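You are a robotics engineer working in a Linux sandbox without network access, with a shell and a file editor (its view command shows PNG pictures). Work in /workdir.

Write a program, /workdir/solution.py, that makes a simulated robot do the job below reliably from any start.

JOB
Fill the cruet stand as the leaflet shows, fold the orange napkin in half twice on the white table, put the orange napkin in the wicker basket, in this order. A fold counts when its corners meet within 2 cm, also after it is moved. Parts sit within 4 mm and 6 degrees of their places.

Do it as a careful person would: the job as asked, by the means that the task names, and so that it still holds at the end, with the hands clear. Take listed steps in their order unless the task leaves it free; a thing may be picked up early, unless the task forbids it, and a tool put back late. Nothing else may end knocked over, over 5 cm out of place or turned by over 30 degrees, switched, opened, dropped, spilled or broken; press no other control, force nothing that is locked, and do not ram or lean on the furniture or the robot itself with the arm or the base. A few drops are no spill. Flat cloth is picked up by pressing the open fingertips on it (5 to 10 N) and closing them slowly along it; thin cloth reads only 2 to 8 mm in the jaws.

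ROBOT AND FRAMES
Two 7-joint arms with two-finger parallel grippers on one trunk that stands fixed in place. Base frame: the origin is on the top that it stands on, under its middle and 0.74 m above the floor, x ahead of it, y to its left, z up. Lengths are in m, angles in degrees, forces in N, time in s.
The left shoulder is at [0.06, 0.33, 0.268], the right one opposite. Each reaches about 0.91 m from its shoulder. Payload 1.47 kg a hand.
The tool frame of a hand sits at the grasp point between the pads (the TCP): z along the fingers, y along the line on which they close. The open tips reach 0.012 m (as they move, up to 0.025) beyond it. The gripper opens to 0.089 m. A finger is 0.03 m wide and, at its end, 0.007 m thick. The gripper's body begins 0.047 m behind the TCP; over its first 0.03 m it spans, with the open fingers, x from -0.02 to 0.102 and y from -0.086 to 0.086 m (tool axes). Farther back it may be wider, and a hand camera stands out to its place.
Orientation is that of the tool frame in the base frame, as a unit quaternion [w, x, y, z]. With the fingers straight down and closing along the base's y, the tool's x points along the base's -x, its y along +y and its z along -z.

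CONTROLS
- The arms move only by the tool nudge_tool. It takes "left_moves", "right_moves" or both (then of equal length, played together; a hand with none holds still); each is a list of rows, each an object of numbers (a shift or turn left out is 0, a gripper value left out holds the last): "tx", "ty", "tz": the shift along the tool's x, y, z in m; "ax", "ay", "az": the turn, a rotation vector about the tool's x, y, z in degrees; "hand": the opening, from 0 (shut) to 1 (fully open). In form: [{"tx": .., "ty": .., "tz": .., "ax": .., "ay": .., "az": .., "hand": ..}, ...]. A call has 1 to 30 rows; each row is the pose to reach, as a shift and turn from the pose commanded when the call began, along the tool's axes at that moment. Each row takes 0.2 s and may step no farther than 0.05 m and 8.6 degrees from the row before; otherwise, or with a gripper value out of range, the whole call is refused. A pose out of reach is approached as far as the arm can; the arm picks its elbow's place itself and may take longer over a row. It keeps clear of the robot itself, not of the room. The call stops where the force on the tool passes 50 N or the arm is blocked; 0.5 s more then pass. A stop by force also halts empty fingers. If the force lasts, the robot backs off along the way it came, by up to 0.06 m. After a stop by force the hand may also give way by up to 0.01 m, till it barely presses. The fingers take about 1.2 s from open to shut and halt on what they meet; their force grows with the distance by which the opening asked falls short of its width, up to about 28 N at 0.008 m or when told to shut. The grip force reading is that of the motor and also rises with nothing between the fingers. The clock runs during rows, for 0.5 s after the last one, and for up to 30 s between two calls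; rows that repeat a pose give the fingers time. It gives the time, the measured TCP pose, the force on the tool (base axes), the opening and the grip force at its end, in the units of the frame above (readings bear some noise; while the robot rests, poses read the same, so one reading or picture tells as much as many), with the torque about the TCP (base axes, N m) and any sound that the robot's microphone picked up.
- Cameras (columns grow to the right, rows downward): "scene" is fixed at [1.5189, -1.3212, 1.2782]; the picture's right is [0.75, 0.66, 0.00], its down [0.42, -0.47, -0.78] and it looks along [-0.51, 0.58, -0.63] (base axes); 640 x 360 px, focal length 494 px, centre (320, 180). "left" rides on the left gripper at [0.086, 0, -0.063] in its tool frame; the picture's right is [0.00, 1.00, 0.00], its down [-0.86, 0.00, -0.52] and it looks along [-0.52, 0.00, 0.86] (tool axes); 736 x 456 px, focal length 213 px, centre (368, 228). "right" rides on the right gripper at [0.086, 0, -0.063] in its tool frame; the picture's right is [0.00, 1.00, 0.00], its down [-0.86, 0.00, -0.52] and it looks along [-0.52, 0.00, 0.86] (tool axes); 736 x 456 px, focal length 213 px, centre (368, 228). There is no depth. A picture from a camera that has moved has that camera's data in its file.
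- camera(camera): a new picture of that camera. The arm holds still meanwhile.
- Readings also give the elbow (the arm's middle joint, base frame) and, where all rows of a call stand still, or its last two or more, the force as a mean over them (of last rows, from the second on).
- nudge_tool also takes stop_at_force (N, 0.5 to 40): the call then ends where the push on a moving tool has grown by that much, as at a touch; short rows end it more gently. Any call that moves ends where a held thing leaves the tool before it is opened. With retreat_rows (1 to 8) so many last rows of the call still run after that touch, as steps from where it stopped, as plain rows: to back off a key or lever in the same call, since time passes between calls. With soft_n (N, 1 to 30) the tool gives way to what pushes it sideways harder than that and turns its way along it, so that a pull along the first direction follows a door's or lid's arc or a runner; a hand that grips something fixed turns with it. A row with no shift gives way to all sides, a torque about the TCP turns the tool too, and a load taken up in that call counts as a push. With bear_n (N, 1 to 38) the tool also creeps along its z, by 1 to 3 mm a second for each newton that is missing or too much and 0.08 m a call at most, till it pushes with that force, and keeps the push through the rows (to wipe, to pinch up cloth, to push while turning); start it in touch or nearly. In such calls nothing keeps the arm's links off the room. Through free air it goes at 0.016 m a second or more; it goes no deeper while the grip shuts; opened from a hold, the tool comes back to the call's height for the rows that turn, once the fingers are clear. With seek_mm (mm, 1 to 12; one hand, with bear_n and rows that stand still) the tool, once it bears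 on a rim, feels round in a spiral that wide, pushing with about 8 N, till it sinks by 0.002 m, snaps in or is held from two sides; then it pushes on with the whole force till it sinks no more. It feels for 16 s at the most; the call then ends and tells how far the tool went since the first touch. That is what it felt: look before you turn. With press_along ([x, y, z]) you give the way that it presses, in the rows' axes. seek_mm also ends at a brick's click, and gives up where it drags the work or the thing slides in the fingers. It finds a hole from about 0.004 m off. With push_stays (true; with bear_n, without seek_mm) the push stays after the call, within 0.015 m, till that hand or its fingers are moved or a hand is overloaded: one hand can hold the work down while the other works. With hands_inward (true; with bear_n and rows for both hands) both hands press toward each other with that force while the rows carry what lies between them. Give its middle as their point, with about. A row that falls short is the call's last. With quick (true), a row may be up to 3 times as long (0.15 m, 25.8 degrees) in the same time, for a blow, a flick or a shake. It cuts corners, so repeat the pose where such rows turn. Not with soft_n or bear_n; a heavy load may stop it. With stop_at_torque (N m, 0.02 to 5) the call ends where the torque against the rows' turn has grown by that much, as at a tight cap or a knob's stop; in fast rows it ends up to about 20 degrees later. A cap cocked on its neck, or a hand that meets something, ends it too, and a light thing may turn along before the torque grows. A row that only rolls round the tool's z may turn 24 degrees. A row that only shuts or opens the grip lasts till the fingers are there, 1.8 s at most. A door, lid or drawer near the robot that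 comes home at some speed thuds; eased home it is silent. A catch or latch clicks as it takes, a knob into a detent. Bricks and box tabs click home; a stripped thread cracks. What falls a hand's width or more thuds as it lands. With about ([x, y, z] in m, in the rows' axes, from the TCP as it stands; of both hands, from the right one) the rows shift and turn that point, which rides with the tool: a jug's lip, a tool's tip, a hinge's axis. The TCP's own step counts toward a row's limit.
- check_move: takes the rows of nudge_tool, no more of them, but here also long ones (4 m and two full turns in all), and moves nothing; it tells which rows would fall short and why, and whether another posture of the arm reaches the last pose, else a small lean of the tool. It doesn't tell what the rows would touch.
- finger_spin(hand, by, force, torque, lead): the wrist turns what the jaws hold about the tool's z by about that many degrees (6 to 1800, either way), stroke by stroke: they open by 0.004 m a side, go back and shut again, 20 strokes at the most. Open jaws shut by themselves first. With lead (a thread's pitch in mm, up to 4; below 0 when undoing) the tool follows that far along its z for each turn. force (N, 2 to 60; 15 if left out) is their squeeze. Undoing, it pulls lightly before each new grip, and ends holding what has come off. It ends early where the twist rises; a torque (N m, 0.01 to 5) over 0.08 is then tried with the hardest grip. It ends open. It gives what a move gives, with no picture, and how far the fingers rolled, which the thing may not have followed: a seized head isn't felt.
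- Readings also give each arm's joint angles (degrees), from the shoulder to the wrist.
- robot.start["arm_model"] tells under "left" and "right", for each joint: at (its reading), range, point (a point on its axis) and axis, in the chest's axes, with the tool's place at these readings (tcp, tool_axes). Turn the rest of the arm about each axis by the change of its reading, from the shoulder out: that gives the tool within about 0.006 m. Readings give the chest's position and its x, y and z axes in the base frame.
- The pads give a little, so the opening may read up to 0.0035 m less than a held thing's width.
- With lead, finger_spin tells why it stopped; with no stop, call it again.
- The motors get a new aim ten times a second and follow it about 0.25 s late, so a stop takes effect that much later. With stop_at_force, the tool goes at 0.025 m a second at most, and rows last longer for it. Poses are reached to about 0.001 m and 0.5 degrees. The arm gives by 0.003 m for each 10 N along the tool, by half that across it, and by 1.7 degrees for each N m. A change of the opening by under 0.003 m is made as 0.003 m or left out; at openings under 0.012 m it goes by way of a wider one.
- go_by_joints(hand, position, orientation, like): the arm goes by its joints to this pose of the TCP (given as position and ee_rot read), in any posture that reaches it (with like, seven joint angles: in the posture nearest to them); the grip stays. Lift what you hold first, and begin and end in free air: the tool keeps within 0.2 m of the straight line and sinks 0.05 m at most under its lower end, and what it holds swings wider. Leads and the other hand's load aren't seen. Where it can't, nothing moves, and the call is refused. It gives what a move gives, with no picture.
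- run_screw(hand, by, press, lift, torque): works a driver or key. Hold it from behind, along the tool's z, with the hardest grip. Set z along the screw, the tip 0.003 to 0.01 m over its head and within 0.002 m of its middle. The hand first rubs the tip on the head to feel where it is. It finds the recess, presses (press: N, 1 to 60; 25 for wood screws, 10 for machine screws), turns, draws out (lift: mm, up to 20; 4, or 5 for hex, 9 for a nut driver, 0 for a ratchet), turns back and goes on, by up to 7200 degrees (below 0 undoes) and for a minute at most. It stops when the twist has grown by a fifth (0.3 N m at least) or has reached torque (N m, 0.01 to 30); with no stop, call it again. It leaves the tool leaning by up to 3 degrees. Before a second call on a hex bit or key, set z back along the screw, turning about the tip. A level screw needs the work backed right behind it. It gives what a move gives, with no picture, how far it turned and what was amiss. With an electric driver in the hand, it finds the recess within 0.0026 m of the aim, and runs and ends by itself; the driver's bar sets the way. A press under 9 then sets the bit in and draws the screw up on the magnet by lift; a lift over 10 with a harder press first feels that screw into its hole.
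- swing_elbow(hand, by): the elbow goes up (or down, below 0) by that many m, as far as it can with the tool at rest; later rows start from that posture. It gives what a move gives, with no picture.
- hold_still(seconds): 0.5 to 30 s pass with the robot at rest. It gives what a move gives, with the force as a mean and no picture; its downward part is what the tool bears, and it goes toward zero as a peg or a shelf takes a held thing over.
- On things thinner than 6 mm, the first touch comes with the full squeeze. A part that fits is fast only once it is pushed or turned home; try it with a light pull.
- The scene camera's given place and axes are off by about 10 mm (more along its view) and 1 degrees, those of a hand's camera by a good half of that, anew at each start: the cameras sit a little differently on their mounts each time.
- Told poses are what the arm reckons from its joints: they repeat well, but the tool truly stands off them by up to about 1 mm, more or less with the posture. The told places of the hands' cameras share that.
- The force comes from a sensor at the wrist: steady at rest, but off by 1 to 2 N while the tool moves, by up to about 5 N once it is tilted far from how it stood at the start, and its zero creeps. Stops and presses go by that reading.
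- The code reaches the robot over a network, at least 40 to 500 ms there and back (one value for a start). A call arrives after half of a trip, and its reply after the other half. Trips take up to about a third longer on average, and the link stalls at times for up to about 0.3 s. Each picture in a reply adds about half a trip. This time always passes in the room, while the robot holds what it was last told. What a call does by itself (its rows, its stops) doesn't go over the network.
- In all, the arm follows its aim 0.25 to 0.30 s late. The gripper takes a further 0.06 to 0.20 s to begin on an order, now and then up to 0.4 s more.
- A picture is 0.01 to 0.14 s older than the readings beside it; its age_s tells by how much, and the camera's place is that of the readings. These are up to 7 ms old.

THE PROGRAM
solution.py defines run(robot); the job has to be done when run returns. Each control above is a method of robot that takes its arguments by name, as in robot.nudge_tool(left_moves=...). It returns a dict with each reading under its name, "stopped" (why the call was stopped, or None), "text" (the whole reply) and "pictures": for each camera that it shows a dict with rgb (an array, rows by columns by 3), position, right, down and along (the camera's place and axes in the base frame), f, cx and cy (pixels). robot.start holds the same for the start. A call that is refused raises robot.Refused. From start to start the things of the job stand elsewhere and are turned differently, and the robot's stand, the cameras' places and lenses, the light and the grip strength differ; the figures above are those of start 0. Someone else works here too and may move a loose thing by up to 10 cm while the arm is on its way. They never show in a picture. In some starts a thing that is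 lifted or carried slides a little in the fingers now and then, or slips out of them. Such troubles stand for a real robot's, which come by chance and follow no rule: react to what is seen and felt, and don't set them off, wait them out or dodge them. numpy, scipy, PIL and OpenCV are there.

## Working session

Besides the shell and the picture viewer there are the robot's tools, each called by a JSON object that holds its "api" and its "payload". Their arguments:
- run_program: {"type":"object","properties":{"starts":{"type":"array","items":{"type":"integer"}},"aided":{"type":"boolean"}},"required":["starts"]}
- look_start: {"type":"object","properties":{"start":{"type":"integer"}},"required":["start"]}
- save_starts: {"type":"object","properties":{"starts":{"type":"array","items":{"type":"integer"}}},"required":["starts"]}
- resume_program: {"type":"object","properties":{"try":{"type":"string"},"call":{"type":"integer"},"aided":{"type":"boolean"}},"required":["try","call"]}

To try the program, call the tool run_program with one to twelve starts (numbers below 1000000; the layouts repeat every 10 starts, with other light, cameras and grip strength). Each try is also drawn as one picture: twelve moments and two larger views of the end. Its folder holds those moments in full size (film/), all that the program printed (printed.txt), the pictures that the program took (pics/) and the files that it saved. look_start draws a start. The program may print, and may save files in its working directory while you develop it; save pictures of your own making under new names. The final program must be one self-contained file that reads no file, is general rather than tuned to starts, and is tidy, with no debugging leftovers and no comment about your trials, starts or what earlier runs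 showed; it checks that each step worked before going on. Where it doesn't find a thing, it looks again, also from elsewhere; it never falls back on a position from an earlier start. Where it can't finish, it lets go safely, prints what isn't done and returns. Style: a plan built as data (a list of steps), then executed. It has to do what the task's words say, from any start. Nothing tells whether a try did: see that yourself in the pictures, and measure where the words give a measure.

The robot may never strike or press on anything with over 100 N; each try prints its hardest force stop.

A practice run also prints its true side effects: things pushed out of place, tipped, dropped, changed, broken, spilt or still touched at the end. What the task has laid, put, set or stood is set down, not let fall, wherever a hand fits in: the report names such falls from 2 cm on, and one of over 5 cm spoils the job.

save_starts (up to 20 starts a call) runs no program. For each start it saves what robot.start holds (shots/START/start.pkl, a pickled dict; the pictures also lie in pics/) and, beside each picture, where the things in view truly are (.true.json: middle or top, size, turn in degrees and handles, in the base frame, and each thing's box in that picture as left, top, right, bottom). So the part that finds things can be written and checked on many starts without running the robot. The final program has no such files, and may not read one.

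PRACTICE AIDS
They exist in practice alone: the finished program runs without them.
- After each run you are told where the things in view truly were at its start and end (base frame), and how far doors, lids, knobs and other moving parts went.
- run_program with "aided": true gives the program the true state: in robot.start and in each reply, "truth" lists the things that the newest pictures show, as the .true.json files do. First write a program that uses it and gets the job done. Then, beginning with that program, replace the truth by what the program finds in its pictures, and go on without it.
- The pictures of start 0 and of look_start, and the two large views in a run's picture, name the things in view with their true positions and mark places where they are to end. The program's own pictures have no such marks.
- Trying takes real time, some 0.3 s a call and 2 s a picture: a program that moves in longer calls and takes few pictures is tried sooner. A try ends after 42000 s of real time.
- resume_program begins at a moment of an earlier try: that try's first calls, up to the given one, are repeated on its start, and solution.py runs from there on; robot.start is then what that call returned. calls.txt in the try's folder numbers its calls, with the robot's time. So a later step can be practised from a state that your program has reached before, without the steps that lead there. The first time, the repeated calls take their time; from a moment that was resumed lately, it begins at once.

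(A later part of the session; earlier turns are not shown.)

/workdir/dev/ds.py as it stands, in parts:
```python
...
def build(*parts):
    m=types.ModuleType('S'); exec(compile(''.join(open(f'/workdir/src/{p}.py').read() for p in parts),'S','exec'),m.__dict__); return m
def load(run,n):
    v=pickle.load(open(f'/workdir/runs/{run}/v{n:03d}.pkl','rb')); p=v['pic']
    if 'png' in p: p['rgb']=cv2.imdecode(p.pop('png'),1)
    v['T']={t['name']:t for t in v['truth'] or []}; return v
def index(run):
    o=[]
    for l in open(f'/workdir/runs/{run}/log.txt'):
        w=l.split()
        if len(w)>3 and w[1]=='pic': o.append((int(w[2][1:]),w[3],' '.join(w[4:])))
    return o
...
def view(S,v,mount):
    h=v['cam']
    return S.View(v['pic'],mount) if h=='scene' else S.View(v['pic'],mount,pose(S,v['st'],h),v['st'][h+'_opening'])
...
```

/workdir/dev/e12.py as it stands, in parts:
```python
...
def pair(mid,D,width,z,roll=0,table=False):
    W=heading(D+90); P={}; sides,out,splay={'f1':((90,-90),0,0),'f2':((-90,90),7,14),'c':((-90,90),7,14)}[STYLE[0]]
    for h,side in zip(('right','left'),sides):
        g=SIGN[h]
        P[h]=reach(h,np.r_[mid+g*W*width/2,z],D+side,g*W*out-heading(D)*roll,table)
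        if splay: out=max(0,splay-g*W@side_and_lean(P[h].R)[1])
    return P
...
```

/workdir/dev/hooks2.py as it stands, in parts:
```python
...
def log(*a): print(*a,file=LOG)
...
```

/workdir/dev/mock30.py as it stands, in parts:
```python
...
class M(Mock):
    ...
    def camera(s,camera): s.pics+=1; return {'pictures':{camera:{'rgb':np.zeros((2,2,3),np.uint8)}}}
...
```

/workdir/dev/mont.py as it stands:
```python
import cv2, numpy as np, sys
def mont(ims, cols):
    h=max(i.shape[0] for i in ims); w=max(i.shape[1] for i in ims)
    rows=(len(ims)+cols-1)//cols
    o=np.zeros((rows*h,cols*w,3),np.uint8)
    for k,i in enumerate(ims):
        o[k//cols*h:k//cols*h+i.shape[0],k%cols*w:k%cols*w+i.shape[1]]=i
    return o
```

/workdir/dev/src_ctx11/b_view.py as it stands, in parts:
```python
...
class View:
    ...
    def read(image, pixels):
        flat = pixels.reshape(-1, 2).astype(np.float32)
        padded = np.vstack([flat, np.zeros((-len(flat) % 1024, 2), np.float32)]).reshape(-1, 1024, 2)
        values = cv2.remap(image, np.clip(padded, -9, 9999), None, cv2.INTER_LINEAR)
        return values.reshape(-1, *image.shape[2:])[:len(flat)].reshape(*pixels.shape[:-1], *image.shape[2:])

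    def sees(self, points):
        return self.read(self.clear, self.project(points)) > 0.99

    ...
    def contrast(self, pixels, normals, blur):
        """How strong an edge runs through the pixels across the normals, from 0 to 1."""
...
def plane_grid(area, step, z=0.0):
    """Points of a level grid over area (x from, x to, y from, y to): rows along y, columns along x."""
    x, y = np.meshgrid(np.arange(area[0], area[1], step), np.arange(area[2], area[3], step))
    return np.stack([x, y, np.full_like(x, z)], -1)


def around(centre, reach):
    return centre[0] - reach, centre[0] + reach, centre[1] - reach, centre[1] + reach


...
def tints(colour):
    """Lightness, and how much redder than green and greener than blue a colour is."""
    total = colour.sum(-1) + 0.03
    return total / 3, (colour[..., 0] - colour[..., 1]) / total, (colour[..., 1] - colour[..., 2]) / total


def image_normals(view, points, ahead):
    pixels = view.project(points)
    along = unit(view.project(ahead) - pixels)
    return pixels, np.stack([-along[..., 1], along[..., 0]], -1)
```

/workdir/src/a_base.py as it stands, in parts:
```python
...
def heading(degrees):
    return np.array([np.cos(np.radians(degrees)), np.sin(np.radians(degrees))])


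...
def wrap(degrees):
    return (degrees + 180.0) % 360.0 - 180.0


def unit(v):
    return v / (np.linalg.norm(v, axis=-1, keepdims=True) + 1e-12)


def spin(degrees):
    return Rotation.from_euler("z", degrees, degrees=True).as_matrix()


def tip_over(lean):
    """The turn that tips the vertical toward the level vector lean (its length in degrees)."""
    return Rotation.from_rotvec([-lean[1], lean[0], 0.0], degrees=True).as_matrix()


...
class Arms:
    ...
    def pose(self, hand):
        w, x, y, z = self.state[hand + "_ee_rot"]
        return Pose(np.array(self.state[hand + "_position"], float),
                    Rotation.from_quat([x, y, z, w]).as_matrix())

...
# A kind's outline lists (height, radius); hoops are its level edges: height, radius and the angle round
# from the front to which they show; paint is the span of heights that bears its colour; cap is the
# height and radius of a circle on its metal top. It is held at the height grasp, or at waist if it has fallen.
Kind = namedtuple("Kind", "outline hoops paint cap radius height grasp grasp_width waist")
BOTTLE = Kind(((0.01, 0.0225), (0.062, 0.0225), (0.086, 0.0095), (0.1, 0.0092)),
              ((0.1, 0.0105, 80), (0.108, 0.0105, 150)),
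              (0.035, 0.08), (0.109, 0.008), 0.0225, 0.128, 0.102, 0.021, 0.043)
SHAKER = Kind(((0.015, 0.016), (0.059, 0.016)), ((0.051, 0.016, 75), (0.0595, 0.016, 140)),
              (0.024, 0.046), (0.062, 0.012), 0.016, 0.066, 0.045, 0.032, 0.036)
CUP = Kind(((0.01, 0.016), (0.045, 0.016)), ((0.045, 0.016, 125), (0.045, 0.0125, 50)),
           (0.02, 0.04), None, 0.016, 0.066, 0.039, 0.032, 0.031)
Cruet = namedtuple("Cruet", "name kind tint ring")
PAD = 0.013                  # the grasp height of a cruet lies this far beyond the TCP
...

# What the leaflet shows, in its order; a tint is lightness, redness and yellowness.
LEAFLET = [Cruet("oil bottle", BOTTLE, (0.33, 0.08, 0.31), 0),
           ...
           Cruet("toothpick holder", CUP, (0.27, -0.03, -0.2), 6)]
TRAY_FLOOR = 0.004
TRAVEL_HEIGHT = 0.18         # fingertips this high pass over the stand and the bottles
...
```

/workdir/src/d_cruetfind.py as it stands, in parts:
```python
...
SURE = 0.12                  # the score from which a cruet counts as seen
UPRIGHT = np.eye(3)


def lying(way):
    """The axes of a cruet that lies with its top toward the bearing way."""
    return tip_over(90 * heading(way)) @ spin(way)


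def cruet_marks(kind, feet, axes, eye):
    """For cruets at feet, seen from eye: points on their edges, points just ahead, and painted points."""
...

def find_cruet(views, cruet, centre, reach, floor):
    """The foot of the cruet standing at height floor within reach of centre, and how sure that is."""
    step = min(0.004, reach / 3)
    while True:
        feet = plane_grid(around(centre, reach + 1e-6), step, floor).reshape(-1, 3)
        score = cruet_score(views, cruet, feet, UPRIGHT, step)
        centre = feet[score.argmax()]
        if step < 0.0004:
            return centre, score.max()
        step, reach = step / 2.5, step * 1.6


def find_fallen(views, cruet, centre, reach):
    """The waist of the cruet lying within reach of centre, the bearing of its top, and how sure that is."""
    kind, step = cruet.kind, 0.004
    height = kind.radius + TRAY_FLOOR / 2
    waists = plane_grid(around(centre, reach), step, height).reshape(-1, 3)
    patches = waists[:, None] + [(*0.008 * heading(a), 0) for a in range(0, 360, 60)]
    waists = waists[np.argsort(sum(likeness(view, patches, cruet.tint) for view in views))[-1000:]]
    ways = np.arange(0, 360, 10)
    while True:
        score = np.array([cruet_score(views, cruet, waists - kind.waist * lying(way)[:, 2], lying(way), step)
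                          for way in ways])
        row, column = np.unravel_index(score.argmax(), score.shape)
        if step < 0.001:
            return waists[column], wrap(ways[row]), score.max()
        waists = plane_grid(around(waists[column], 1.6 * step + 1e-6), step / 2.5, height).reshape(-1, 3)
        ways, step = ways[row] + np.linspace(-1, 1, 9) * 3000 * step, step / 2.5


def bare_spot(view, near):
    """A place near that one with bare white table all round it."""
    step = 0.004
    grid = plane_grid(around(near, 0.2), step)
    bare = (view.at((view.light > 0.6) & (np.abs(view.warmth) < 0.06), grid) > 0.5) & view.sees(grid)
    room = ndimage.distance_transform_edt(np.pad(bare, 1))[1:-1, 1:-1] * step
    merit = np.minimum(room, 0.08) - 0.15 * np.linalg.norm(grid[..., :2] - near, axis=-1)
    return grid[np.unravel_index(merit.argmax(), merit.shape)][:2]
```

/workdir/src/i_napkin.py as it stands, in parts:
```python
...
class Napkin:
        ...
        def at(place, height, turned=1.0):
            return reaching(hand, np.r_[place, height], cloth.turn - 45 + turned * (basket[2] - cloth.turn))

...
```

View /tmp/a.png

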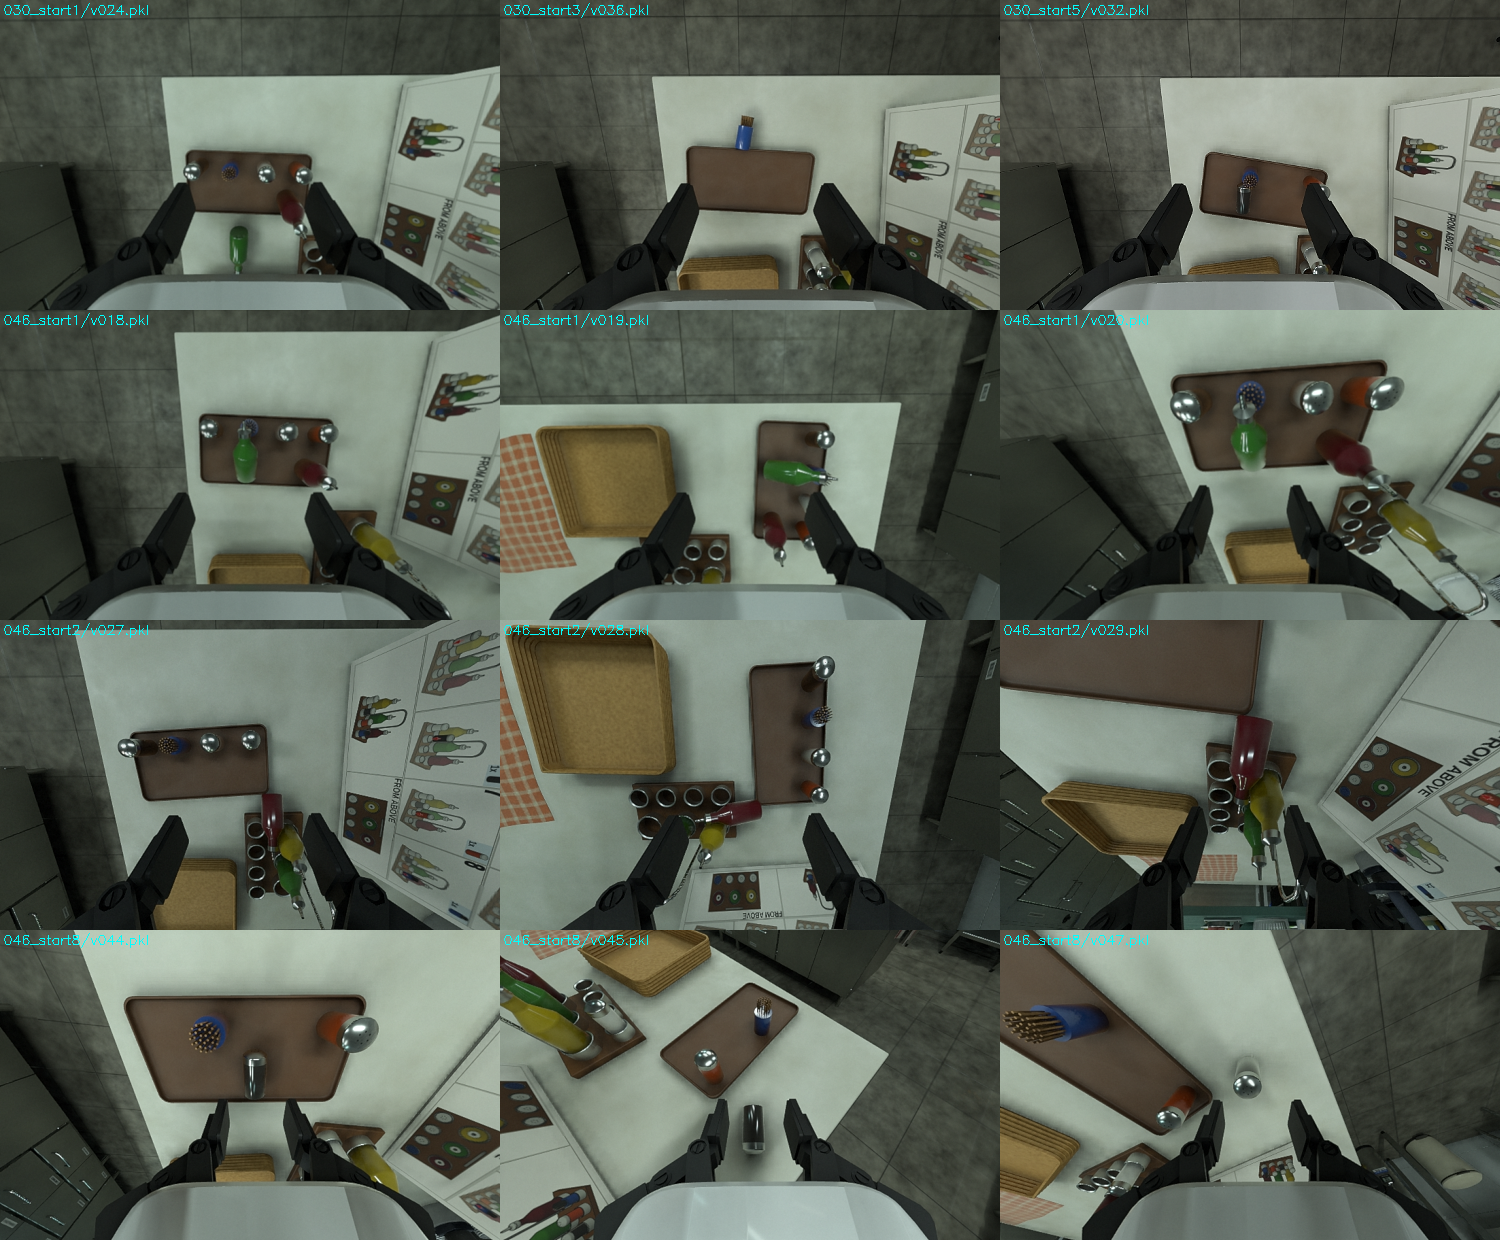

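```bash
cd /workdir && cat > dev/t25.py <<'EOF'
from ds import *
import os
S=build('a_base','b_view','c_find','d_cruetfind')
np.set_printoptions(precision=2,suppress=True)
D={c.name:[] for c in S.LEAFLET}
runs=[os.path.basename(d) for d in sorted(glob.glob('/workdir/runs/030_start*')+glob.glob('/workdir/runs/046_start*'))]
for run in runs:
    for n,cam,tag in index(run):
        last=tag.split('/')[-1]
        if cam!='right' or last not in('survey','_views','_pick','_stand_up'): continue
        v=load(run,n); V=view(S,v,v['mount']); eye=V.camera()[0]
        for c in S.LEAFLET:
            t=[x for k,x in v['T'].items() if c.name in k]
            if not t: continue
            t=t[0]; C=np.array(t['centre'])
            if t['tilt']>3: continue
            if C[0]<.54 and C[2]-c.kind.height/2>.008: continue
            foot=C-[0,0,c.kind.height/2]
            if np.linalg.norm(foot-eye)>.42: continue
            P=S.cruet_marks(c.kind,foot[None],S.UPRIGHT,eye)[2][0]
            N=P-foot; N[:,2]=0; N=S.unit(N)
            e=S.unit(eye-P); cos=(N*e).sum(1); r=2*cos[:,None]*N-e
            G=P-r*(P[:,2:]/np.minimum(r[:,2:],-.05))
            ok=V.sees(P)&V.sees(G)&(cos>0)&(P[:,2]<.062)
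            for a,b,k in zip(V.at(V.tone,P)[ok],V.at(V.tone,G)[ok],cos[ok]): D[c.name].append([*a,*b,k,foot[2]])
pickle.dump(D,open('/tmp/D.pkl','wb'))
for name,d in D.items():
    d=np.array(d); print(name,len(d))
    for white in (0,1):
        for lo,hi in((0,.15),(.15,.25),(.25,.35),(.35,.5),(.5,1)):
            m=(d[:,6]>lo)&(d[:,6]<=hi)&((d[:,3:6].min(1)>.6)==white)
            if m.sum()>5: print('  ',white,lo,m.sum(),np.median(d[m,:3],0),np.median(np.array(S.tints(d[m,:3])),1),'g',np.median(d[m,3:6],0))
EOF
time python dev/t25.py
```

```text
oil bottle 516
   0 0 34 [0.48 0.41 0.21] [0.38 0.08 0.17] g [0.4  0.34 0.27]
   0 0.15 135 [0.47 0.38 0.16] [0.35 0.09 0.21] g [0.4  0.32 0.28]
   0 0.25 176 [0.47 0.38 0.12] [0.34 0.09 0.25] g [0.44 0.35 0.31]
   0 0.35 125 [0.42 0.35 0.08] [0.29 0.09 0.29] g [0.39 0.31 0.27]
   0 0.5 22 [0.38 0.32 0.04] [0.26 0.09 0.36] g [0.36 0.28 0.23]
   1 0.25 18 [0.59 0.51 0.18] [0.43 0.06 0.23] g [0.7  0.7  0.68]
green sauce bottle 597
   0 0 158 [0.4  0.42 0.32] [0.39 0.01 0.08] g [0.37 0.3  0.26]
   0 0.15 157 [0.34 0.34 0.19] [0.31 0.01 0.16] g [0.37 0.29 0.25]
   0 0.25 88 [0.3  0.35 0.16] [ 0.29 -0.04  0.22] g [0.39 0.31 0.27]
   0 0.35 89 [0.22 0.25 0.11] [ 0.2  -0.07  0.26] g [0.36 0.29 0.25]
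   0 0.5 41 [0.15 0.22 0.07] [ 0.16 -0.16  0.33] g [0.34 0.26 0.21]
   1 0.15 20 [0.78 0.81 0.77] [ 0.8  -0.02  0.02] g [0.87 0.88 0.88]
   1 0.25 23 [0.6  0.67 0.59] [ 0.63 -0.03  0.04] g [0.82 0.83 0.83]
   1 0.35 20 [0.24 0.31 0.14] [ 0.24 -0.08  0.24] g [0.86 0.86 0.88]
vinegar bottle 1296
   0 0 10 [0.41 0.28 0.21] [0.31 0.14 0.07] g [0.41 0.33 0.29]
   0 0.15 94 [0.38 0.22 0.17] [0.26 0.19 0.08] g [0.42 0.33 0.29]
   0 0.25 231 [0.34 0.18 0.13] [0.23 0.24 0.07] g [0.41 0.32 0.28]
   0 0.35 419 [0.31 0.13 0.1 ] [0.19 0.3  0.06] g [0.45 0.35 0.3 ]
   0 0.5 360 [0.28 0.1  0.08] [0.16 0.38 0.03] g [0.5  0.4  0.31]
   1 0.25 12 [0.36 0.22 0.19] [0.27 0.19 0.03] g [0.71 0.72 0.7 ]
   1 0.35 103 [0.38 0.25 0.25] [0.3  0.14 0.01] g [0.78 0.81 0.84]
   1 0.5 67 [0.33 0.21 0.22] [0.24 0.14 0.  ] g [0.87 0.87 0.87]
salt shaker 3345
   0 0 140 [0.48 0.41 0.38] [0.43 0.05 0.02] g [0.38 0.3  0.26]
   0 0.15 679 [0.52 0.47 0.44] [0.49 0.04 0.01] g [0.37 0.28 0.24]
   0 0.25 816 [0.54 0.5  0.48] [0.52 0.03 0.01] g [0.41 0.32 0.28]
   0 0.35 943 [0.54 0.52 0.51] [0.53 0.02 0.  ] g [0.42 0.34 0.31]
   0 0.5 629 [0.58 0.57 0.57] [ 0.58  0.01 -0.  ] g [0.44 0.36 0.32]
   1 0.25 21 [0.71 0.69 0.7 ] [ 0.71  0.01 -0.  ] g [0.79 0.79 0.78]
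   1 0.35 78 [0.65 0.64 0.64] [ 0.65  0.   -0.  ] g [0.84 0.83 0.83]
   1 0.5 39 [0.68 0.68 0.69] [ 0.69  0.   -0.  ] g [0.85 0.89 0.85]
pepper shaker 3572
   0 0 394 [0.33 0.24 0.19] [0.26 0.11 0.07] g [0.35 0.27 0.24]
   0 0.15 761 [0.34 0.23 0.16] [0.25 0.13 0.09] g [0.37 0.29 0.25]
   0 0.25 989 [0.29 0.2  0.14] [0.22 0.13 0.09] g [0.39 0.3  0.26]
   0 0.35 755 [0.22 0.16 0.11] [0.17 0.13 0.09] g [0.4  0.33 0.29]
   0 0.5 254 [0.16 0.11 0.08] [0.13 0.12 0.09] g [0.45 0.36 0.32]
   1 0 28 [0.78 0.78 0.77] [ 0.79 -0.    0.  ] g [0.81 0.81 0.81]
   1 0.15 30 [0.75 0.76 0.74] [ 0.76 -0.    0.  ] g [0.88 0.88 0.88]
   1 0.25 81 [0.55 0.56 0.54] [ 0.56 -0.    0.01] g [0.86 0.86 0.86]
   1 0.35 173 [0.34 0.32 0.31] [0.34 0.02 0.02] g [0.89 0.89 0.9 ]
   1 0.5 107 [0.31 0.3  0.29] [0.31 0.01 0.01] g [0.99 0.98 0.99]
paprika shaker 3426
   0 0 18 [0.46 0.3  0.22] [0.34 0.17 0.08] g [0.41 0.31 0.27]
   0 0.15 81 [0.47 0.27 0.19] [0.32 0.21 0.09] g [0.4  0.31 0.27]
   0 0.25 508 [0.49 0.24 0.14] [0.3  0.27 0.11] g [0.39 0.3  0.26]
   0 0.35 1296 [0.47 0.21 0.09] [0.27 0.34 0.14] g [0.4  0.32 0.28]
   0 0.5 1047 [0.48 0.19 0.06] [0.25 0.4  0.16] g [0.45 0.36 0.32]
   1 0.25 45 [0.61 0.38 0.31] [0.44 0.16 0.05] g [0.77 0.77 0.76]
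   1 0.35 249 [0.59 0.31 0.22] [0.39 0.25 0.08] g [0.87 0.87 0.87]
   1 0.5 182 [0.55 0.25 0.16] [0.33 0.28 0.09] g [0.92 0.92 0.93]
toothpick holder 3992
   0 0 686 [0.28 0.23 0.27] [ 0.27  0.07 -0.04] g [0.32 0.26 0.23]
   0 0.15 740 [0.29 0.24 0.28] [ 0.28  0.08 -0.05] g [0.38 0.3  0.26]
   0 0.25 836 [0.26 0.22 0.29] [ 0.27  0.06 -0.09] g [0.4  0.31 0.27]
   0 0.35 944 [0.2  0.2  0.31] [ 0.25  0.   -0.17] g [0.43 0.34 0.3 ]
   0 0.5 610 [0.14 0.18 0.34] [ 0.23 -0.06 -0.23] g [0.43 0.35 0.31]
   1 0.25 15 [0.25 0.28 0.45] [ 0.34 -0.02 -0.16] g [0.74 0.75 0.75]
   1 0.35 88 [0.22 0.27 0.41] [ 0.31 -0.04 -0.17] g [0.83 0.84 0.83]
   1 0.5 72 [0.16 0.22 0.4 ] [ 0.28 -0.06 -0.2 ] g [0.8 0.8 0.8]
real	0m12.104s
user	0m11.685s
sys	0m0.596s
```

```bash
cd /workdir && mkdir -p dev/src_ctx14 && cp src/*.py dev/src_ctx14/ && python - <<'EOF'
import re
p='src/a_base.py'; s=open(p).read()
a=s.index('# What the leaflet shows'); b=s.index('TRAY_FLOOR')
s=s[:a]+'''# What the leaflet shows, in its order; colours are red, green and blue as shares of the table's white.
LEAFLET = [Cruet("oil bottle", BOTTLE, (0.42, 0.35, 0.02), 0),
           Cruet("green sauce bottle", BOTTLE, (0.15, 0.29, 0.07), 1),
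           Cruet("vinegar bottle", BOTTLE, (0.29, 0.07, 0.07), 2),
           Cruet("salt shaker", SHAKER, (0.62, 0.62, 0.62), 3),
           Cruet("pepper shaker", SHAKER, (0.13, 0.11, 0.1), 4),
           Cruet("paprika shaker", SHAKER, (0.5, 0.17, 0.03), 5),
           Cruet("toothpick holder", CUP, (0.12, 0.2, 0.4), 6)]
'''+s[b:]
s=s.replace('"name kind tint ring"','"name kind colour ring"')
s=s.replace('''cap is the
# height and radius of a circle on its metal top.''','''cap is the
# height, radius and colour of a circle on its top.''')
s=s.replace('(0.035, 0.08), (0.109, 0.008), 0.0225','(0.035, 0.08), (0.109, 0.008, METAL), 0.0225').replace('(0.024, 0.046), (0.062, 0.012), 0.016','(0.024, 0.046), (0.062, 0.012, METAL), 0.016').replace('(0.02, 0.04), None, 0.016','(0.02, 0.04), (0.06, 0.007, WOOD), 0.016')
s=s.replace('BOTTLE = Kind(','METAL, WOOD = (0.5, 0.5, 0.5), (0.4, 0.3, 0.18)\nBOTTLE = Kind(')
open(p,'w').write(s)

p='src/d_cruetfind.py'; s=open(p).read()
a=s.index('def lying'); b=s.index('def find_cruet')
s=s[:a]+'''def lying(way, tilt=90):
    """The axes of a cruet that has tipped by tilt toward the bearing way."""
    return tip_over(tilt * heading(way)) @ spin(way)


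def cruet_marks(kind, feet, axes, eye):
    """For cruets at feet, seen from eye: points on their edges, points just ahead, painted points and their normals."""
    toward = ((eye - feet) @ axes)[:, None]
    distance, front = np.hypot(toward[..., 0], toward[..., 1]), np.arctan2(toward[..., 1], toward[..., 0])
    heights, radii = np.array(kind.outline).T
    hoops, paint = kind.hoops, kind.paint
    if axes is not UPRIGHT:
        hoops, paint = [(0.0, kind.radius, 60), (*hoops[0][:2], 60)], (0.005, paint[1])

    def surface(z, radius, angle):
        return feet[:, None] + np.stack(np.broadcast_arrays(
            radius * np.cos(front + angle), radius * np.sin(front + angle), z), -1) @ axes.T

    def flank(z, side):
        radius = np.interp(z, heights, radii)
        slope = (np.interp(z + 1e-4, heights, radii) - radius) / 1e-4
        reach = np.clip((radius - slope * (z - toward[..., 2])) / distance, -0.9, 0.9)
        return surface(z, radius, side * np.arccos(reach))

    z = np.linspace(heights[0], heights[-1] - 0.001, 12)
    edges = [[flank(z + lead / 100, side) for side in (-1, 1)]
             + [surface(top, radius, np.radians(np.linspace(-span, span, 12)) + lead)
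                for top, radius, span in hoops] for lead in (0, 0.02)]
    z, angle = np.repeat(np.linspace(*paint, 4), 3), np.tile([-0.7, 0, 0.7], 4)
    spots = surface(z, np.interp(z, heights, radii), angle)
    return np.hstack(edges[0]), np.hstack(edges[1]), spots, unit(spots - surface(z, 0.0, angle))


def likeness(view, spots, colour, shades=0.6):
    """How much the spots have that colour, from 0 to 1; shades is how far their lightness may stray."""
    (light, *hue), (right_light, *right_hue) = tints(view.at(view.tone, spots)), tints(np.asarray(colour))
    off = np.hypot(hue[0] - right_hue[0], hue[1] - right_hue[1]) / (0.045 + 0.25 * np.hypot(*right_hue))
    return np.exp(-(off ** 2 + (np.log(light / right_light + 0.01) / shades) ** 2) / 2)


def paint_match(view, colour, spots, normals):
    """The likeness of glossy spots, which mirror the ground where seen at a slant, and how much each tells."""
    facing = (unit(view.camera()[0] - spots) * normals).sum(-1)
    mirrors = 0.08 + 0.92 * np.exp(-(np.maximum(facing, 0)[..., None] / 0.33) ** 2)
    ground = view.at(view.tone, (spots + 0.015 * normals) * [1, 1, 0])
    return likeness(view, spots, colour + mirrors * (ground - colour)), (1 - mirrors[..., 0]) * view.sees(spots)


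def cruet_score(views, cruet, feet, axes, step):
    """How much the pictures look as if the cruet were at each of the feet, by its edges and its colours."""
    shape, shown, paint, telling = 0.0, 0.1, 0.5, 1.0
    height, radius, colour = cruet.kind.cap
    cap = feet[:, None] + np.array([(*radius * heading(a), height) for a in range(0, 360, 30)]) @ axes.T
    for view in views:
        eye = view.camera()[0]
        points, ahead, *painted = cruet_marks(cruet.kind, feet, axes, eye)
        size = step * view.focal / np.linalg.norm(points.mean((0, 1)) - eye)
        seen, cap_seen = view.sees(points).reshape(len(feet), -1, 6), view.sees(cap)
        edges = view.contrast(*image_normals(view, points, ahead), float(np.clip(np.round(size * 0.7) / 2, 0.5, 3)))
        stretches = (edges.reshape(seen.shape) * seen).sum(2) / (seen.sum(2) + 0.1)
        all_round = ((np.sqrt(stretches) * seen.sum(2)).sum(1) / (seen.sum((1, 2)) + 2)) ** 2
        capped = ((likeness(view, cap, colour, 1.0) * cap_seen).sum(1) + 0.5) / (cap_seen.sum(1) + 1)
        like, tells = paint_match(view, cruet.colour, *painted)
        shape, shown = shape + all_round * (0.4 + capped) * seen.mean((1, 2)), shown + seen.mean((1, 2))
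        paint, telling = paint + (like * tells).sum(1), telling + tells.sum(1)
    return shape / shown * (0.1 + paint / telling)


'''+s[b:]
a=s.index('def find_fallen'); b=s.index('def bare_spot')
s=s[:a]+'''def fallen_score(views, cruet, waists, way, tilt, step):
    axes = lying(way, tilt)
    return cruet_score(views, cruet, waists - cruet.kind.waist * axes[:, 2], axes, step)


def best_fallen(views, cruet, places, ways, step):
    """The best of the ways, for each tilt and its waists in places; returns scores and Fallens, the best first."""
    found = []
    for (tilt, waists), way in itertools.product(places, ways):
        score = fallen_score(views, cruet, waists, way, tilt, step)
        found.append((score.max(), Fallen(waists[score.argmax()], wrap(way), tilt)))
    return sorted(found, key=lambda pair: -pair[0])


def waist_height(kind, tilt):
    """How high the waist of a cruet is that rests on the edge of its foot."""
    return TRAY_FLOOR / 2 + kind.radius * np.sin(np.radians(tilt)) + kind.waist * abs(np.cos(np.radians(tilt)))


def refine_fallen(views, cruet, fallen, reach, tilting=True):
    """Where exactly the cruet lies, if it is about where fallen has it, and how sure that is."""
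    for step in (0.004, 0.002, 0.001):
        spread = np.linspace(-1, 1, 5) * 2500 * step
        places = [(tilt, plane_grid(around(fallen.waist, reach + 1e-6), step,
                                    waist_height(cruet.kind, tilt)).reshape(-1, 3))
                  for tilt in fallen.tilt + (spread if tilting else np.zeros(1))]
        score, fallen = best_fallen(views, cruet, places, fallen.way + spread, step)[0]
        reach = 1.5 * step
    return fallen, score


def find_fallen(views, cruet, centre, reach):
    """How the cruet lies or leans within reach of centre, and how sure that is."""
    places = []
    for tilt in (90, 75, 60, 45):
        waists = plane_grid(around(centre, reach), 0.004, waist_height(cruet.kind, tilt)).reshape(-1, 3)
        patches = waists[:, None] + [(*0.008 * heading(a), 0) for a in range(0, 360, 60)]
        like = sum((likeness(view, patches, cruet.colour) * view.sees(patches)).mean(1) for view in views)
        places.append((tilt, waists[np.argsort(like)[-500:]]))
    rough = best_fallen(views, cruet, places, range(0, 360, 12), 0.004)[:6]
    return max((refine_fallen(views, cruet, fallen, 0.008) for _, fallen in rough), key=lambda found: found[1])


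'''+s[b:]
s=s.replace('UPRIGHT = np.eye(3)\n','UPRIGHT = np.eye(3)\nFallen = namedtuple("Fallen", "waist way tilt")\n')
open(p,'w').write(s)
EOF
cat > dev/t26.py <<'EOF'
# upright finder: true score / error / best false score, old vs new
from ds import *
import os,sys,types
def old():
    m=types.ModuleType('S'); exec(''.join(open(f'/workdir/dev/src_ctx14/{p}.py').read() for p in('a_base','b_view','c_find','d_cruetfind')),m.__dict__); return m
S=old() if sys.argv[1]=='old' else build('a_base','b_view','c_find','d_cruetfind')
np.set_printoptions(precision=2,suppress=True,linewidth=200)
R={}
def add(k,c,*a): R.setdefault((k,c.name[:5]),[]).append(a)
def truth_of(T,c):
    t=[x for k,x in T.items() if c.name in k]
    return t[0] if t and t[0]['tilt']<3 else None
for d in sorted(glob.glob('/workdir/runs/030_start*')+glob.glob('/workdir/runs/046_start*')):
    run=os.path.basename(d); ix=index(run)
    ns=[n for n,c,t in ix if t.startswith('survey')][:2]
    vs=[load(run,n) for n in ns]; V=[view(S,v,v['mount']) for v in vs]; T={**vs[0]['T'],**vs[1]['T']}
    st=np.array(T['cruet stand']['centre'][:2])
    for c in S.LEAFLET:
        t=truth_of(T,c)
        if not t: continue
        feet=S.plane_grid(S.around(st+[.19,-.26],.24),.004,.004).reshape(-1,3); sc=S.cruet_score(V,c,feet,S.UPRIGHT,.004)
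        far=np.linalg.norm(feet[:,:2]-t['centre'][:2],axis=1)>.025
        f,u=S.find_cruet(V,c,feet[~far][sc[~far].argmax()],.006,.004); g,w=S.find_cruet(V,c,feet[far][sc[far].argmax()],.003,.004)
        add('survey',c,u,1000*np.linalg.norm((f-t['centre'])[:2]),w,sc[far].max()/sc[~far].max())
    for n,cam,tag in ix:
        last=tag.split('/')[-1]
        if last not in('_pick','_leave'): continue
        v=load(run,n); c=[c for c in S.LEAFLET if c.name.split()[0] in tag][0]; t=truth_of(v['T'],c)
        if not t: continue
        V=view(S,v,v['mount']); foot=np.array(t['centre'])-[0,0,c.kind.height/2]; P=pose(S,v['st'],'right')
        if np.linalg.norm(P.p[:2]-foot[:2])>.03: continue
        k='leave' if last=='_leave' else 'hover' if P.p[2]>c.kind.grasp+.05 else 'close'
        f,u=S.find_cruet([V],c,foot+[.002,.001,0],{'hover':.03,'close':.005,'leave':.003}[k],foot[2])
        w=S.find_cruet([V],c,foot+[.0,.045,0],.008,foot[2])[1] if k=='hover' else 0
        add(k,c,u,1000*np.linalg.norm((f-t['centre'])[:2]),w,0)
for k in sorted(R):
    a=np.array(R[k]); print(*k,len(a),'true',np.percentile(a[:,0],[0,10,50]),'err',np.percentile(a[:,1],[50,90,100]).round(1),*(['false',np.percentile(a[:,2],[50,100]),'%.2f'%a[:,3].max()] if a[:,2].any() else []))
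EOF
cd dev; (python t26.py old > /tmp/old.txt &) ; time python t26.py new > /tmp/new.txt; sleep 5; paste -d'\n' /tmp/old.txt /tmp/new.txt
```

```text
close green 20 true [0.21 0.22 0.26] err [0.9 1.6 2.4]
close green 20 true [0.15 0.16 0.22] err [0.9 1.6 2.4]
close oil b 22 true [0.29 0.31 0.35] err [0.7 1.7 2.4]
close oil b 22 true [0.24 0.25 0.28] err [0.8 1.7 2.4]
close papri 16 true [0.37 0.38 0.42] err [1.1 1.8 2.4]
close papri 16 true [0.39 0.41 0.45] err [1.2 1.8 2.4]
close peppe 21 true [0.27 0.31 0.36] err [1.3 2.4 3.2]
close peppe 21 true [0.22 0.25 0.27] err [1.3 2.4 3. ]
close salt  19 true [0.4  0.44 0.47] err [1.3 1.9 2.4]
close salt  19 true [0.45 0.46 0.48] err [1.3 1.9 2.4]
close tooth 17 true [0.22 0.26 0.27] err [1.1 1.8 2. ]
close tooth 17 true [0.25 0.26 0.3 ] err [1.1 1.8 2. ]
close vineg 18 true [0.33 0.33 0.37] err [0.8 1.8 2.4]
close vineg 18 true [0.34 0.35 0.38] err [0.8 1.8 2.4]
hover green 20 true [0.18 0.18 0.2 ] err [1.  3.6 4.8] false [0.03 0.03] 0.00
hover green 20 true [0.12 0.12 0.15] err [1.  2.1 4.3] false [0.04 0.06] 0.00
hover oil b 22 true [0.2  0.28 0.3 ] err [0.8 1.6 3.1] false [0.03 0.04] 0.00
hover oil b 22 true [0.17 0.18 0.2 ] err [0.8 1.6 3.1] false [0.04 0.05] 0.00
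hover papri 21 true [0.21 0.23 0.37] err [1.3 2.1 2.8] false [0.03 0.08] 0.00
hover papri 21 true [0.24 0.26 0.38] err [1.1 1.9 3. ] false [0.03 0.09] 0.00
hover peppe 22 true [0.09 0.24 0.28] err [1.4 2.6 3.1] false [0.04 0.12] 0.00
hover peppe 22 true [0.18 0.19 0.29] err [1.4 2.6 2.8] false [0.03 0.12] 0.00
hover salt  19 true [0.32 0.41 0.46] err [1.  2.4 2.8] false [0.02 0.11] 0.00
hover salt  19 true [0.36 0.43 0.48] err [0.9 2.4 2.5] false [0.01 0.13] 0.00
hover tooth 17 true [0.23 0.24 0.25] err [1.6 3.3 3.7] false [0.02 0.04] 0.00
hover tooth 17 true [0.22 0.22 0.24] err [1.4 2.  2.2] false [0.02 0.04] 0.00
hover vineg 18 true [0.24 0.25 0.27] err [0.8 1.6 2. ] false [0.03 0.07] 0.00
hover vineg 18 true [0.2  0.2  0.22] err [0.7 1.6 2.4] false [0.04 0.06] 0.00
leave green 16 true [0.23 0.24 0.26] err [1.  2.  2.6]
leave green 16 true [0.15 0.16 0.19] err [1.  2.1 2.4]
leave oil b 18 true [0.21 0.22 0.25] err [0.6 1.6 2.2]
leave oil b 18 true [0.18 0.19 0.21] err [0.6 1.9 2.2]
leave papri 15 true [0.19 0.2  0.25] err [0.9 1.7 2.6]
leave papri 15 true [0.22 0.23 0.25] err [1.4 2.5 3.9]
leave peppe 14 true [0.12 0.12 0.15] err [1.  2.  2.1]
leave peppe 14 true [0.24 0.25 0.27] err [1.4 1.9 2. ]
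leave salt  16 true [0.3  0.31 0.33] err [1.1 2.1 2.2]
leave salt  16 true [0.29 0.3  0.33] err [1.3 2.1 5. ]
leave tooth 14 true [0.28 0.28 0.31] err [0.9 1.8 2. ]
leave tooth 14 true [0.29 0.3  0.32] err [1.2 3.1 4.3]
leave vineg 16 true [0.18 0.21 0.22] err [0.7 1.4 2.2]
leave vineg 16 true [0.19 0.24 0.25] err [0.7 1.3 2. ]
survey green 18 true [0.17 0.18 0.19] err [1.7 2.4 3.8] false [0.17 0.18] 1.04
survey green 18 true [0.21 0.22 0.24] err [1.3 2.6 3.6] false [0.13 0.14] 0.64
survey oil b 18 true [0.31 0.33 0.37] err [1.1 2.  2.2] false [0.11 0.15] 0.38
survey oil b 18 true [0.33 0.33 0.37] err [1.1 2.1 2.2] false [0.11 0.14] 0.39
survey papri 18 true [0.33 0.36 0.39] err [1.5 2.5 3. ] false [0.15 0.19] 0.49
survey papri 18 true [0.38 0.39 0.43] err [1.6 2.7 3.2] false [0.21 0.33] 0.72
survey peppe 18 true [0.19 0.21 0.27] err [2.1 4.1 4.3] false [0.16 0.18] 0.93
survey peppe 18 true [0.2  0.22 0.28] err [1.9 3.6 4.7] false [0.25 0.29] 1.31
survey salt  18 true [0.36 0.4  0.44] err [1.2 2.  2.8] false [0.22 0.3 ] 0.82
survey salt  18 true [0.39 0.44 0.49] err [1.4 2.1 2.7] false [0.17 0.24] 0.58
survey tooth 18 true [0.17 0.17 0.22] err [1.3 2.5 2.7] false [0.12 0.13] 0.63
survey tooth 18 true [0.13 0.13 0.16] err [0.8 1.4 1.9] false [0.06 0.12] 0.92
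survey vineg 18 true [0.11 0.13 0.27] err [1.2 2.5 6.5] false [0.12 0.14] 1.00
survey vineg 18 true [0.21 0.23 0.32] err [1.1 2.6 3.1] false [0.11 0.17] 0.61
real	1m39.397s
user	1m34.774s
sys	0m3.941s
```

```bash
cd /workdir/dev && cat > t27.py <<'EOF'
from ds import *
import os
from scipy.optimize import minimize
S=build('a_base','b_view','c_find','d_cruetfind')
np.set_printoptions(precision=2,suppress=True,linewidth=200)
D={}
for d in sorted(glob.glob('/workdir/runs/030_start*')+glob.glob('/workdir/runs/046_start*')):
    run=os.path.basename(d); ix=index(run); first=[n for n,c,t in ix if t.startswith('survey')][:2]
    for n,cam,tag in ix:
        last=tag.split('/')[-1]
        if n not in first and last not in('_pick','_leave'): continue
        v=load(run,n); V=view(S,v,v['mount']); P=pose(S,v['st'],'right'); eye=V.camera()[0]
        for c in S.LEAFLET:
            t=[x for k,x in v['T'].items() if c.name in k]
            if not t or t[0]['tilt']>2 or (n not in first and c.name.split()[0] not in tag): continue
            foot=np.array(t[0]['centre'])-[0,0,c.kind.height/2]
            if n not in first and np.linalg.norm(P.p[:2]-foot[:2])>.03: continue
            k='survey' if n in first else 'leave' if last=='_leave' else 'hover' if P.p[2]>c.kind.grasp+.05 else 'close'
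            f=S.find_cruet([V],c,foot,.002,foot[2])[0][None]
            _,_,sp,N=S.cruet_marks(c.kind,f,S.UPRIGHT,eye); fa=(S.unit(eye-sp)*N).sum(-1)
            h,r,_=c.kind.cap; cap=f[:,None]+np.array([(*r*S.heading(a),h) for a in range(0,360,30)])
            D.setdefault(c.name,[]).append((k,V.at(V.tone,sp)[0],V.at(V.tone,(sp+.015*N)*[1,1,0])[0],fa[0],V.sees(sp)[0],V.at(V.tone,cap)[0][V.sees(cap)[0]]))
pickle.dump(D,open('/tmp/D2.pkl','wb'))
def like(o,e,sh):
    (l,*h),(rl,*rh)=S.tints(o),S.tints(np.asarray(e)); off=np.hypot(h[0]-rh[0],h[1]-rh[1])/(.045+.25*np.hypot(*rh)); return np.exp(-(off**2+(np.log(l/rl+.01)/sh)**2)/2)
for c in S.LEAFLET:
    d=D[c.name]; K=np.array([x[0] for x in d]); O,G,F,W=(np.array([x[i] for x in d]) for i in(1,2,3,4))
    def m(col,w=.33,base=.08):
        mi=base+(1-base)*np.exp(-(np.maximum(F,0)[...,None]/w)**2); t=(1-mi[...,0])*W
        return (like(O,col+mi*(G-col),.6)*t).sum(1),t.sum(1)
    f=lambda x:-m(np.abs(x))[0].sum()/m(np.abs(x))[1].sum()
    x=np.abs(minimize(f,c.colour,method='Nelder-Mead').x); a,t=m(np.array(c.colour)); a2,_=m(x)
    print(c.name[:6],x,*[f"{k}: t{t[K==k].mean():.1f} {a[K==k].sum()/t[K==k].sum():.2f}>{a2[K==k].sum()/t[K==k].sum():.2f}" for k in('survey','hover','close','leave')])
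    print('     cap',*[f"{k} {np.percentile(np.array(S.tints(np.vstack([y[5] for y in d if y[0]==k]))),[25,50,75],axis=1).T.ravel()}" for k in('survey','hover')])
EOF
python t27.py
```

```text
oil bo [0.68 0.6  0.01] survey: t7.0 0.77>0.77 hover: t5.4 0.42>0.74 close: t7.8 0.68>0.88 leave: t5.7 0.48>0.71
     cap survey [ 0.4   0.51  0.65 -0.02 -0.01 -0.   -0.02 -0.01 -0.  ] hover [ 0.45  0.51  0.58 -0.02 -0.01 -0.01 -0.01 -0.01 -0.  ]
green  [0.2  0.46 0.12] survey: t5.1 0.69>0.53 hover: t4.9 0.34>0.51 close: t7.2 0.54>0.75 leave: t5.2 0.34>0.58
     cap survey [ 0.37  0.47  0.64 -0.03 -0.02 -0.01 -0.02 -0.01 -0.  ] hover [ 0.45  0.5   0.58 -0.02 -0.01 -0.01 -0.02 -0.01 -0.  ]
vinega [0.37 0.08 0.09] survey: t7.9 0.81>0.80 hover: t5.4 0.52>0.62 close: t7.9 0.78>0.82 leave: t5.7 0.58>0.65
     cap survey [ 0.44  0.55  0.69 -0.02 -0.01 -0.   -0.02 -0.01  0.  ] hover [ 0.45  0.51  0.61 -0.02 -0.01 -0.   -0.01 -0.01  0.  ]
salt s [0.69 0.69 0.71] survey: t5.8 0.91>0.92 hover: t7.1 0.89>0.91 close: t9.7 0.94>0.94 leave: t7.6 0.78>0.83
     cap survey [ 0.45  0.53  0.78 -0.01 -0.    0.   -0.02 -0.01 -0.  ] hover [ 0.46  0.54  0.62 -0.02 -0.01 -0.   -0.01 -0.01  0.  ]
pepper [0.18 0.13 0.09] survey: t3.4 0.62>0.78 hover: t5.6 0.65>0.81 close: t8.1 0.54>0.76 leave: t6.3 0.69>0.56
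     cap survey [ 0.39  0.49  0.67 -0.02 -0.01 -0.   -0.01 -0.01 -0.  ] hover [ 0.43  0.5   0.6  -0.02 -0.01 -0.   -0.02 -0.01 -0.  ]
paprik [0.56 0.19 0.05] survey: t8.1 0.87>0.88 hover: t7.2 0.82>0.85 close: t9.7 0.85>0.85 leave: t7.6 0.64>0.66
     cap survey [ 0.49  0.59  0.68 -0.02 -0.01 -0.   -0.02 -0.01  0.  ] hover [ 0.44  0.53  0.62 -0.02 -0.01 -0.01 -0.02 -0.01  0.  ]
toothp [0.15 0.22 0.48] survey: t3.3 0.55>0.66 hover: t7.1 0.64>0.77 close: t9.6 0.82>0.82 leave: t7.4 0.76>0.75
     cap survey [ 0.24  0.28  0.33  0.07  0.08  0.09 -0.01  0.02  0.04] hover [0.18 0.22 0.28 0.09 0.11 0.13 0.06 0.09 0.12]
```

```bash
cd /workdir && python - <<'EOF'
p='src/a_base.py'; s=open(p).read()
for a,b in (("(0.42, 0.35, 0.02)","(0.58, 0.5, 0.02)"),("(0.15, 0.29, 0.07)","(0.18, 0.4, 0.1)"),("(0.29, 0.07, 0.07)","(0.36, 0.08, 0.09)"),("(0.62, 0.62, 0.62)","(0.68, 0.68, 0.7)"),("(0.13, 0.11, 0.1)","(0.17, 0.14, 0.11)"),("(0.5, 0.17, 0.03)","(0.55, 0.19, 0.05)"),("(0.12, 0.2, 0.4)","(0.15, 0.22, 0.46)"),("(0.4, 0.3, 0.18)","(0.35, 0.26, 0.19)")):
    assert a in s; s=s.replace(a,b)
open(p,'w').write(s)
p='dev/t26.py'; s=open(p).read()
s=s.replace("        add('survey',c,","        if w>.8*u: print(run,c.name[:5],'%.2f %.2f'%(u,w),min((round(1000*np.linalg.norm((g-x['centre'])[:2])),k) for k,x in T.items() if 'centre' in x))\n        add('survey',c,")
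open(p,'w').write(s)
EOF
cd dev; python t26.py new | grep -v "^close"
```

```text
030_start1 peppe 0.30 0.27 (2, 'table salt shaker')
030_start12 peppe 0.23 0.22 (7, 'table salt shaker')
030_start13 peppe 0.32 0.27 (2, 'table salt shaker')
030_start4 peppe 0.25 0.24 (4, 'table salt shaker')
030_start7 peppe 0.24 0.24 (4, 'table salt shaker')
030_start8 peppe 0.27 0.30 (1, 'table salt shaker')
046_start1 peppe 0.30 0.28 (3, 'table salt shaker')
046_start3 peppe 0.32 0.26 (2, 'table salt shaker')
046_start8 peppe 0.29 0.29 (1, 'table salt shaker')
hover green 20 true [0.14 0.14 0.19] err [0.7 1.8 4.3] false [0.04 0.05] 0.00
hover oil b 22 true [0.21 0.25 0.27] err [0.7 1.6 3.1] false [0.03 0.04] 0.00
hover papri 21 true [0.25 0.27 0.39] err [1.1 1.9 3. ] false [0.03 0.08] 0.00
hover peppe 22 true [0.21 0.23 0.31] err [1.4 2.6 2.8] false [0.03 0.12] 0.00
hover salt  19 true [0.37 0.44 0.5 ] err [1.  2.3 2.7] false [0.01 0.13] 0.00
hover tooth 17 true [0.24 0.26 0.29] err [1.4 2.1 2.2] false [0.02 0.04] 0.00
hover vineg 18 true [0.23 0.23 0.25] err [0.7 1.6 2.5] false [0.03 0.05] 0.00
leave green 16 true [0.2  0.21 0.26] err [1.  2.  2.4]
leave oil b 18 true [0.23 0.24 0.27] err [0.6 1.9 2.2]
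leave papri 15 true [0.22 0.23 0.26] err [1.4 2.5 3.9]
leave peppe 14 true [0.23 0.24 0.26] err [1.4 1.9 2.4]
leave salt  16 true [0.31 0.32 0.35] err [1.1 2.1 2.2]
leave tooth 14 true [0.29 0.31 0.34] err [1.  1.6 1.8]
leave vineg 16 true [0.21 0.26 0.28] err [0.7 1.3 2.2]
survey green 18 true [0.19 0.19 0.21] err [1.4 2.3 3.8] false [0.12 0.13] 0.68
survey oil b 18 true [0.34 0.34 0.38] err [1.1 2.1 2.2] false [0.1  0.13] 0.34
survey papri 18 true [0.38 0.4  0.43] err [1.6 2.7 3.2] false [0.19 0.32] 0.70
survey peppe 18 true [0.23 0.25 0.31] err [1.9 3.6 4.5] false [0.25 0.3 ] 1.27
survey salt  18 true [0.39 0.44 0.49] err [1.3 2.2 2.7] false [0.17 0.24] 0.61
survey tooth 18 true [0.17 0.18 0.22] err [0.9 1.6 1.9] false [0.07 0.12] 0.67
survey vineg 18 true [0.22 0.22 0.31] err [1.1 2.5 3.1] false [0.1  0.17] 0.66
```

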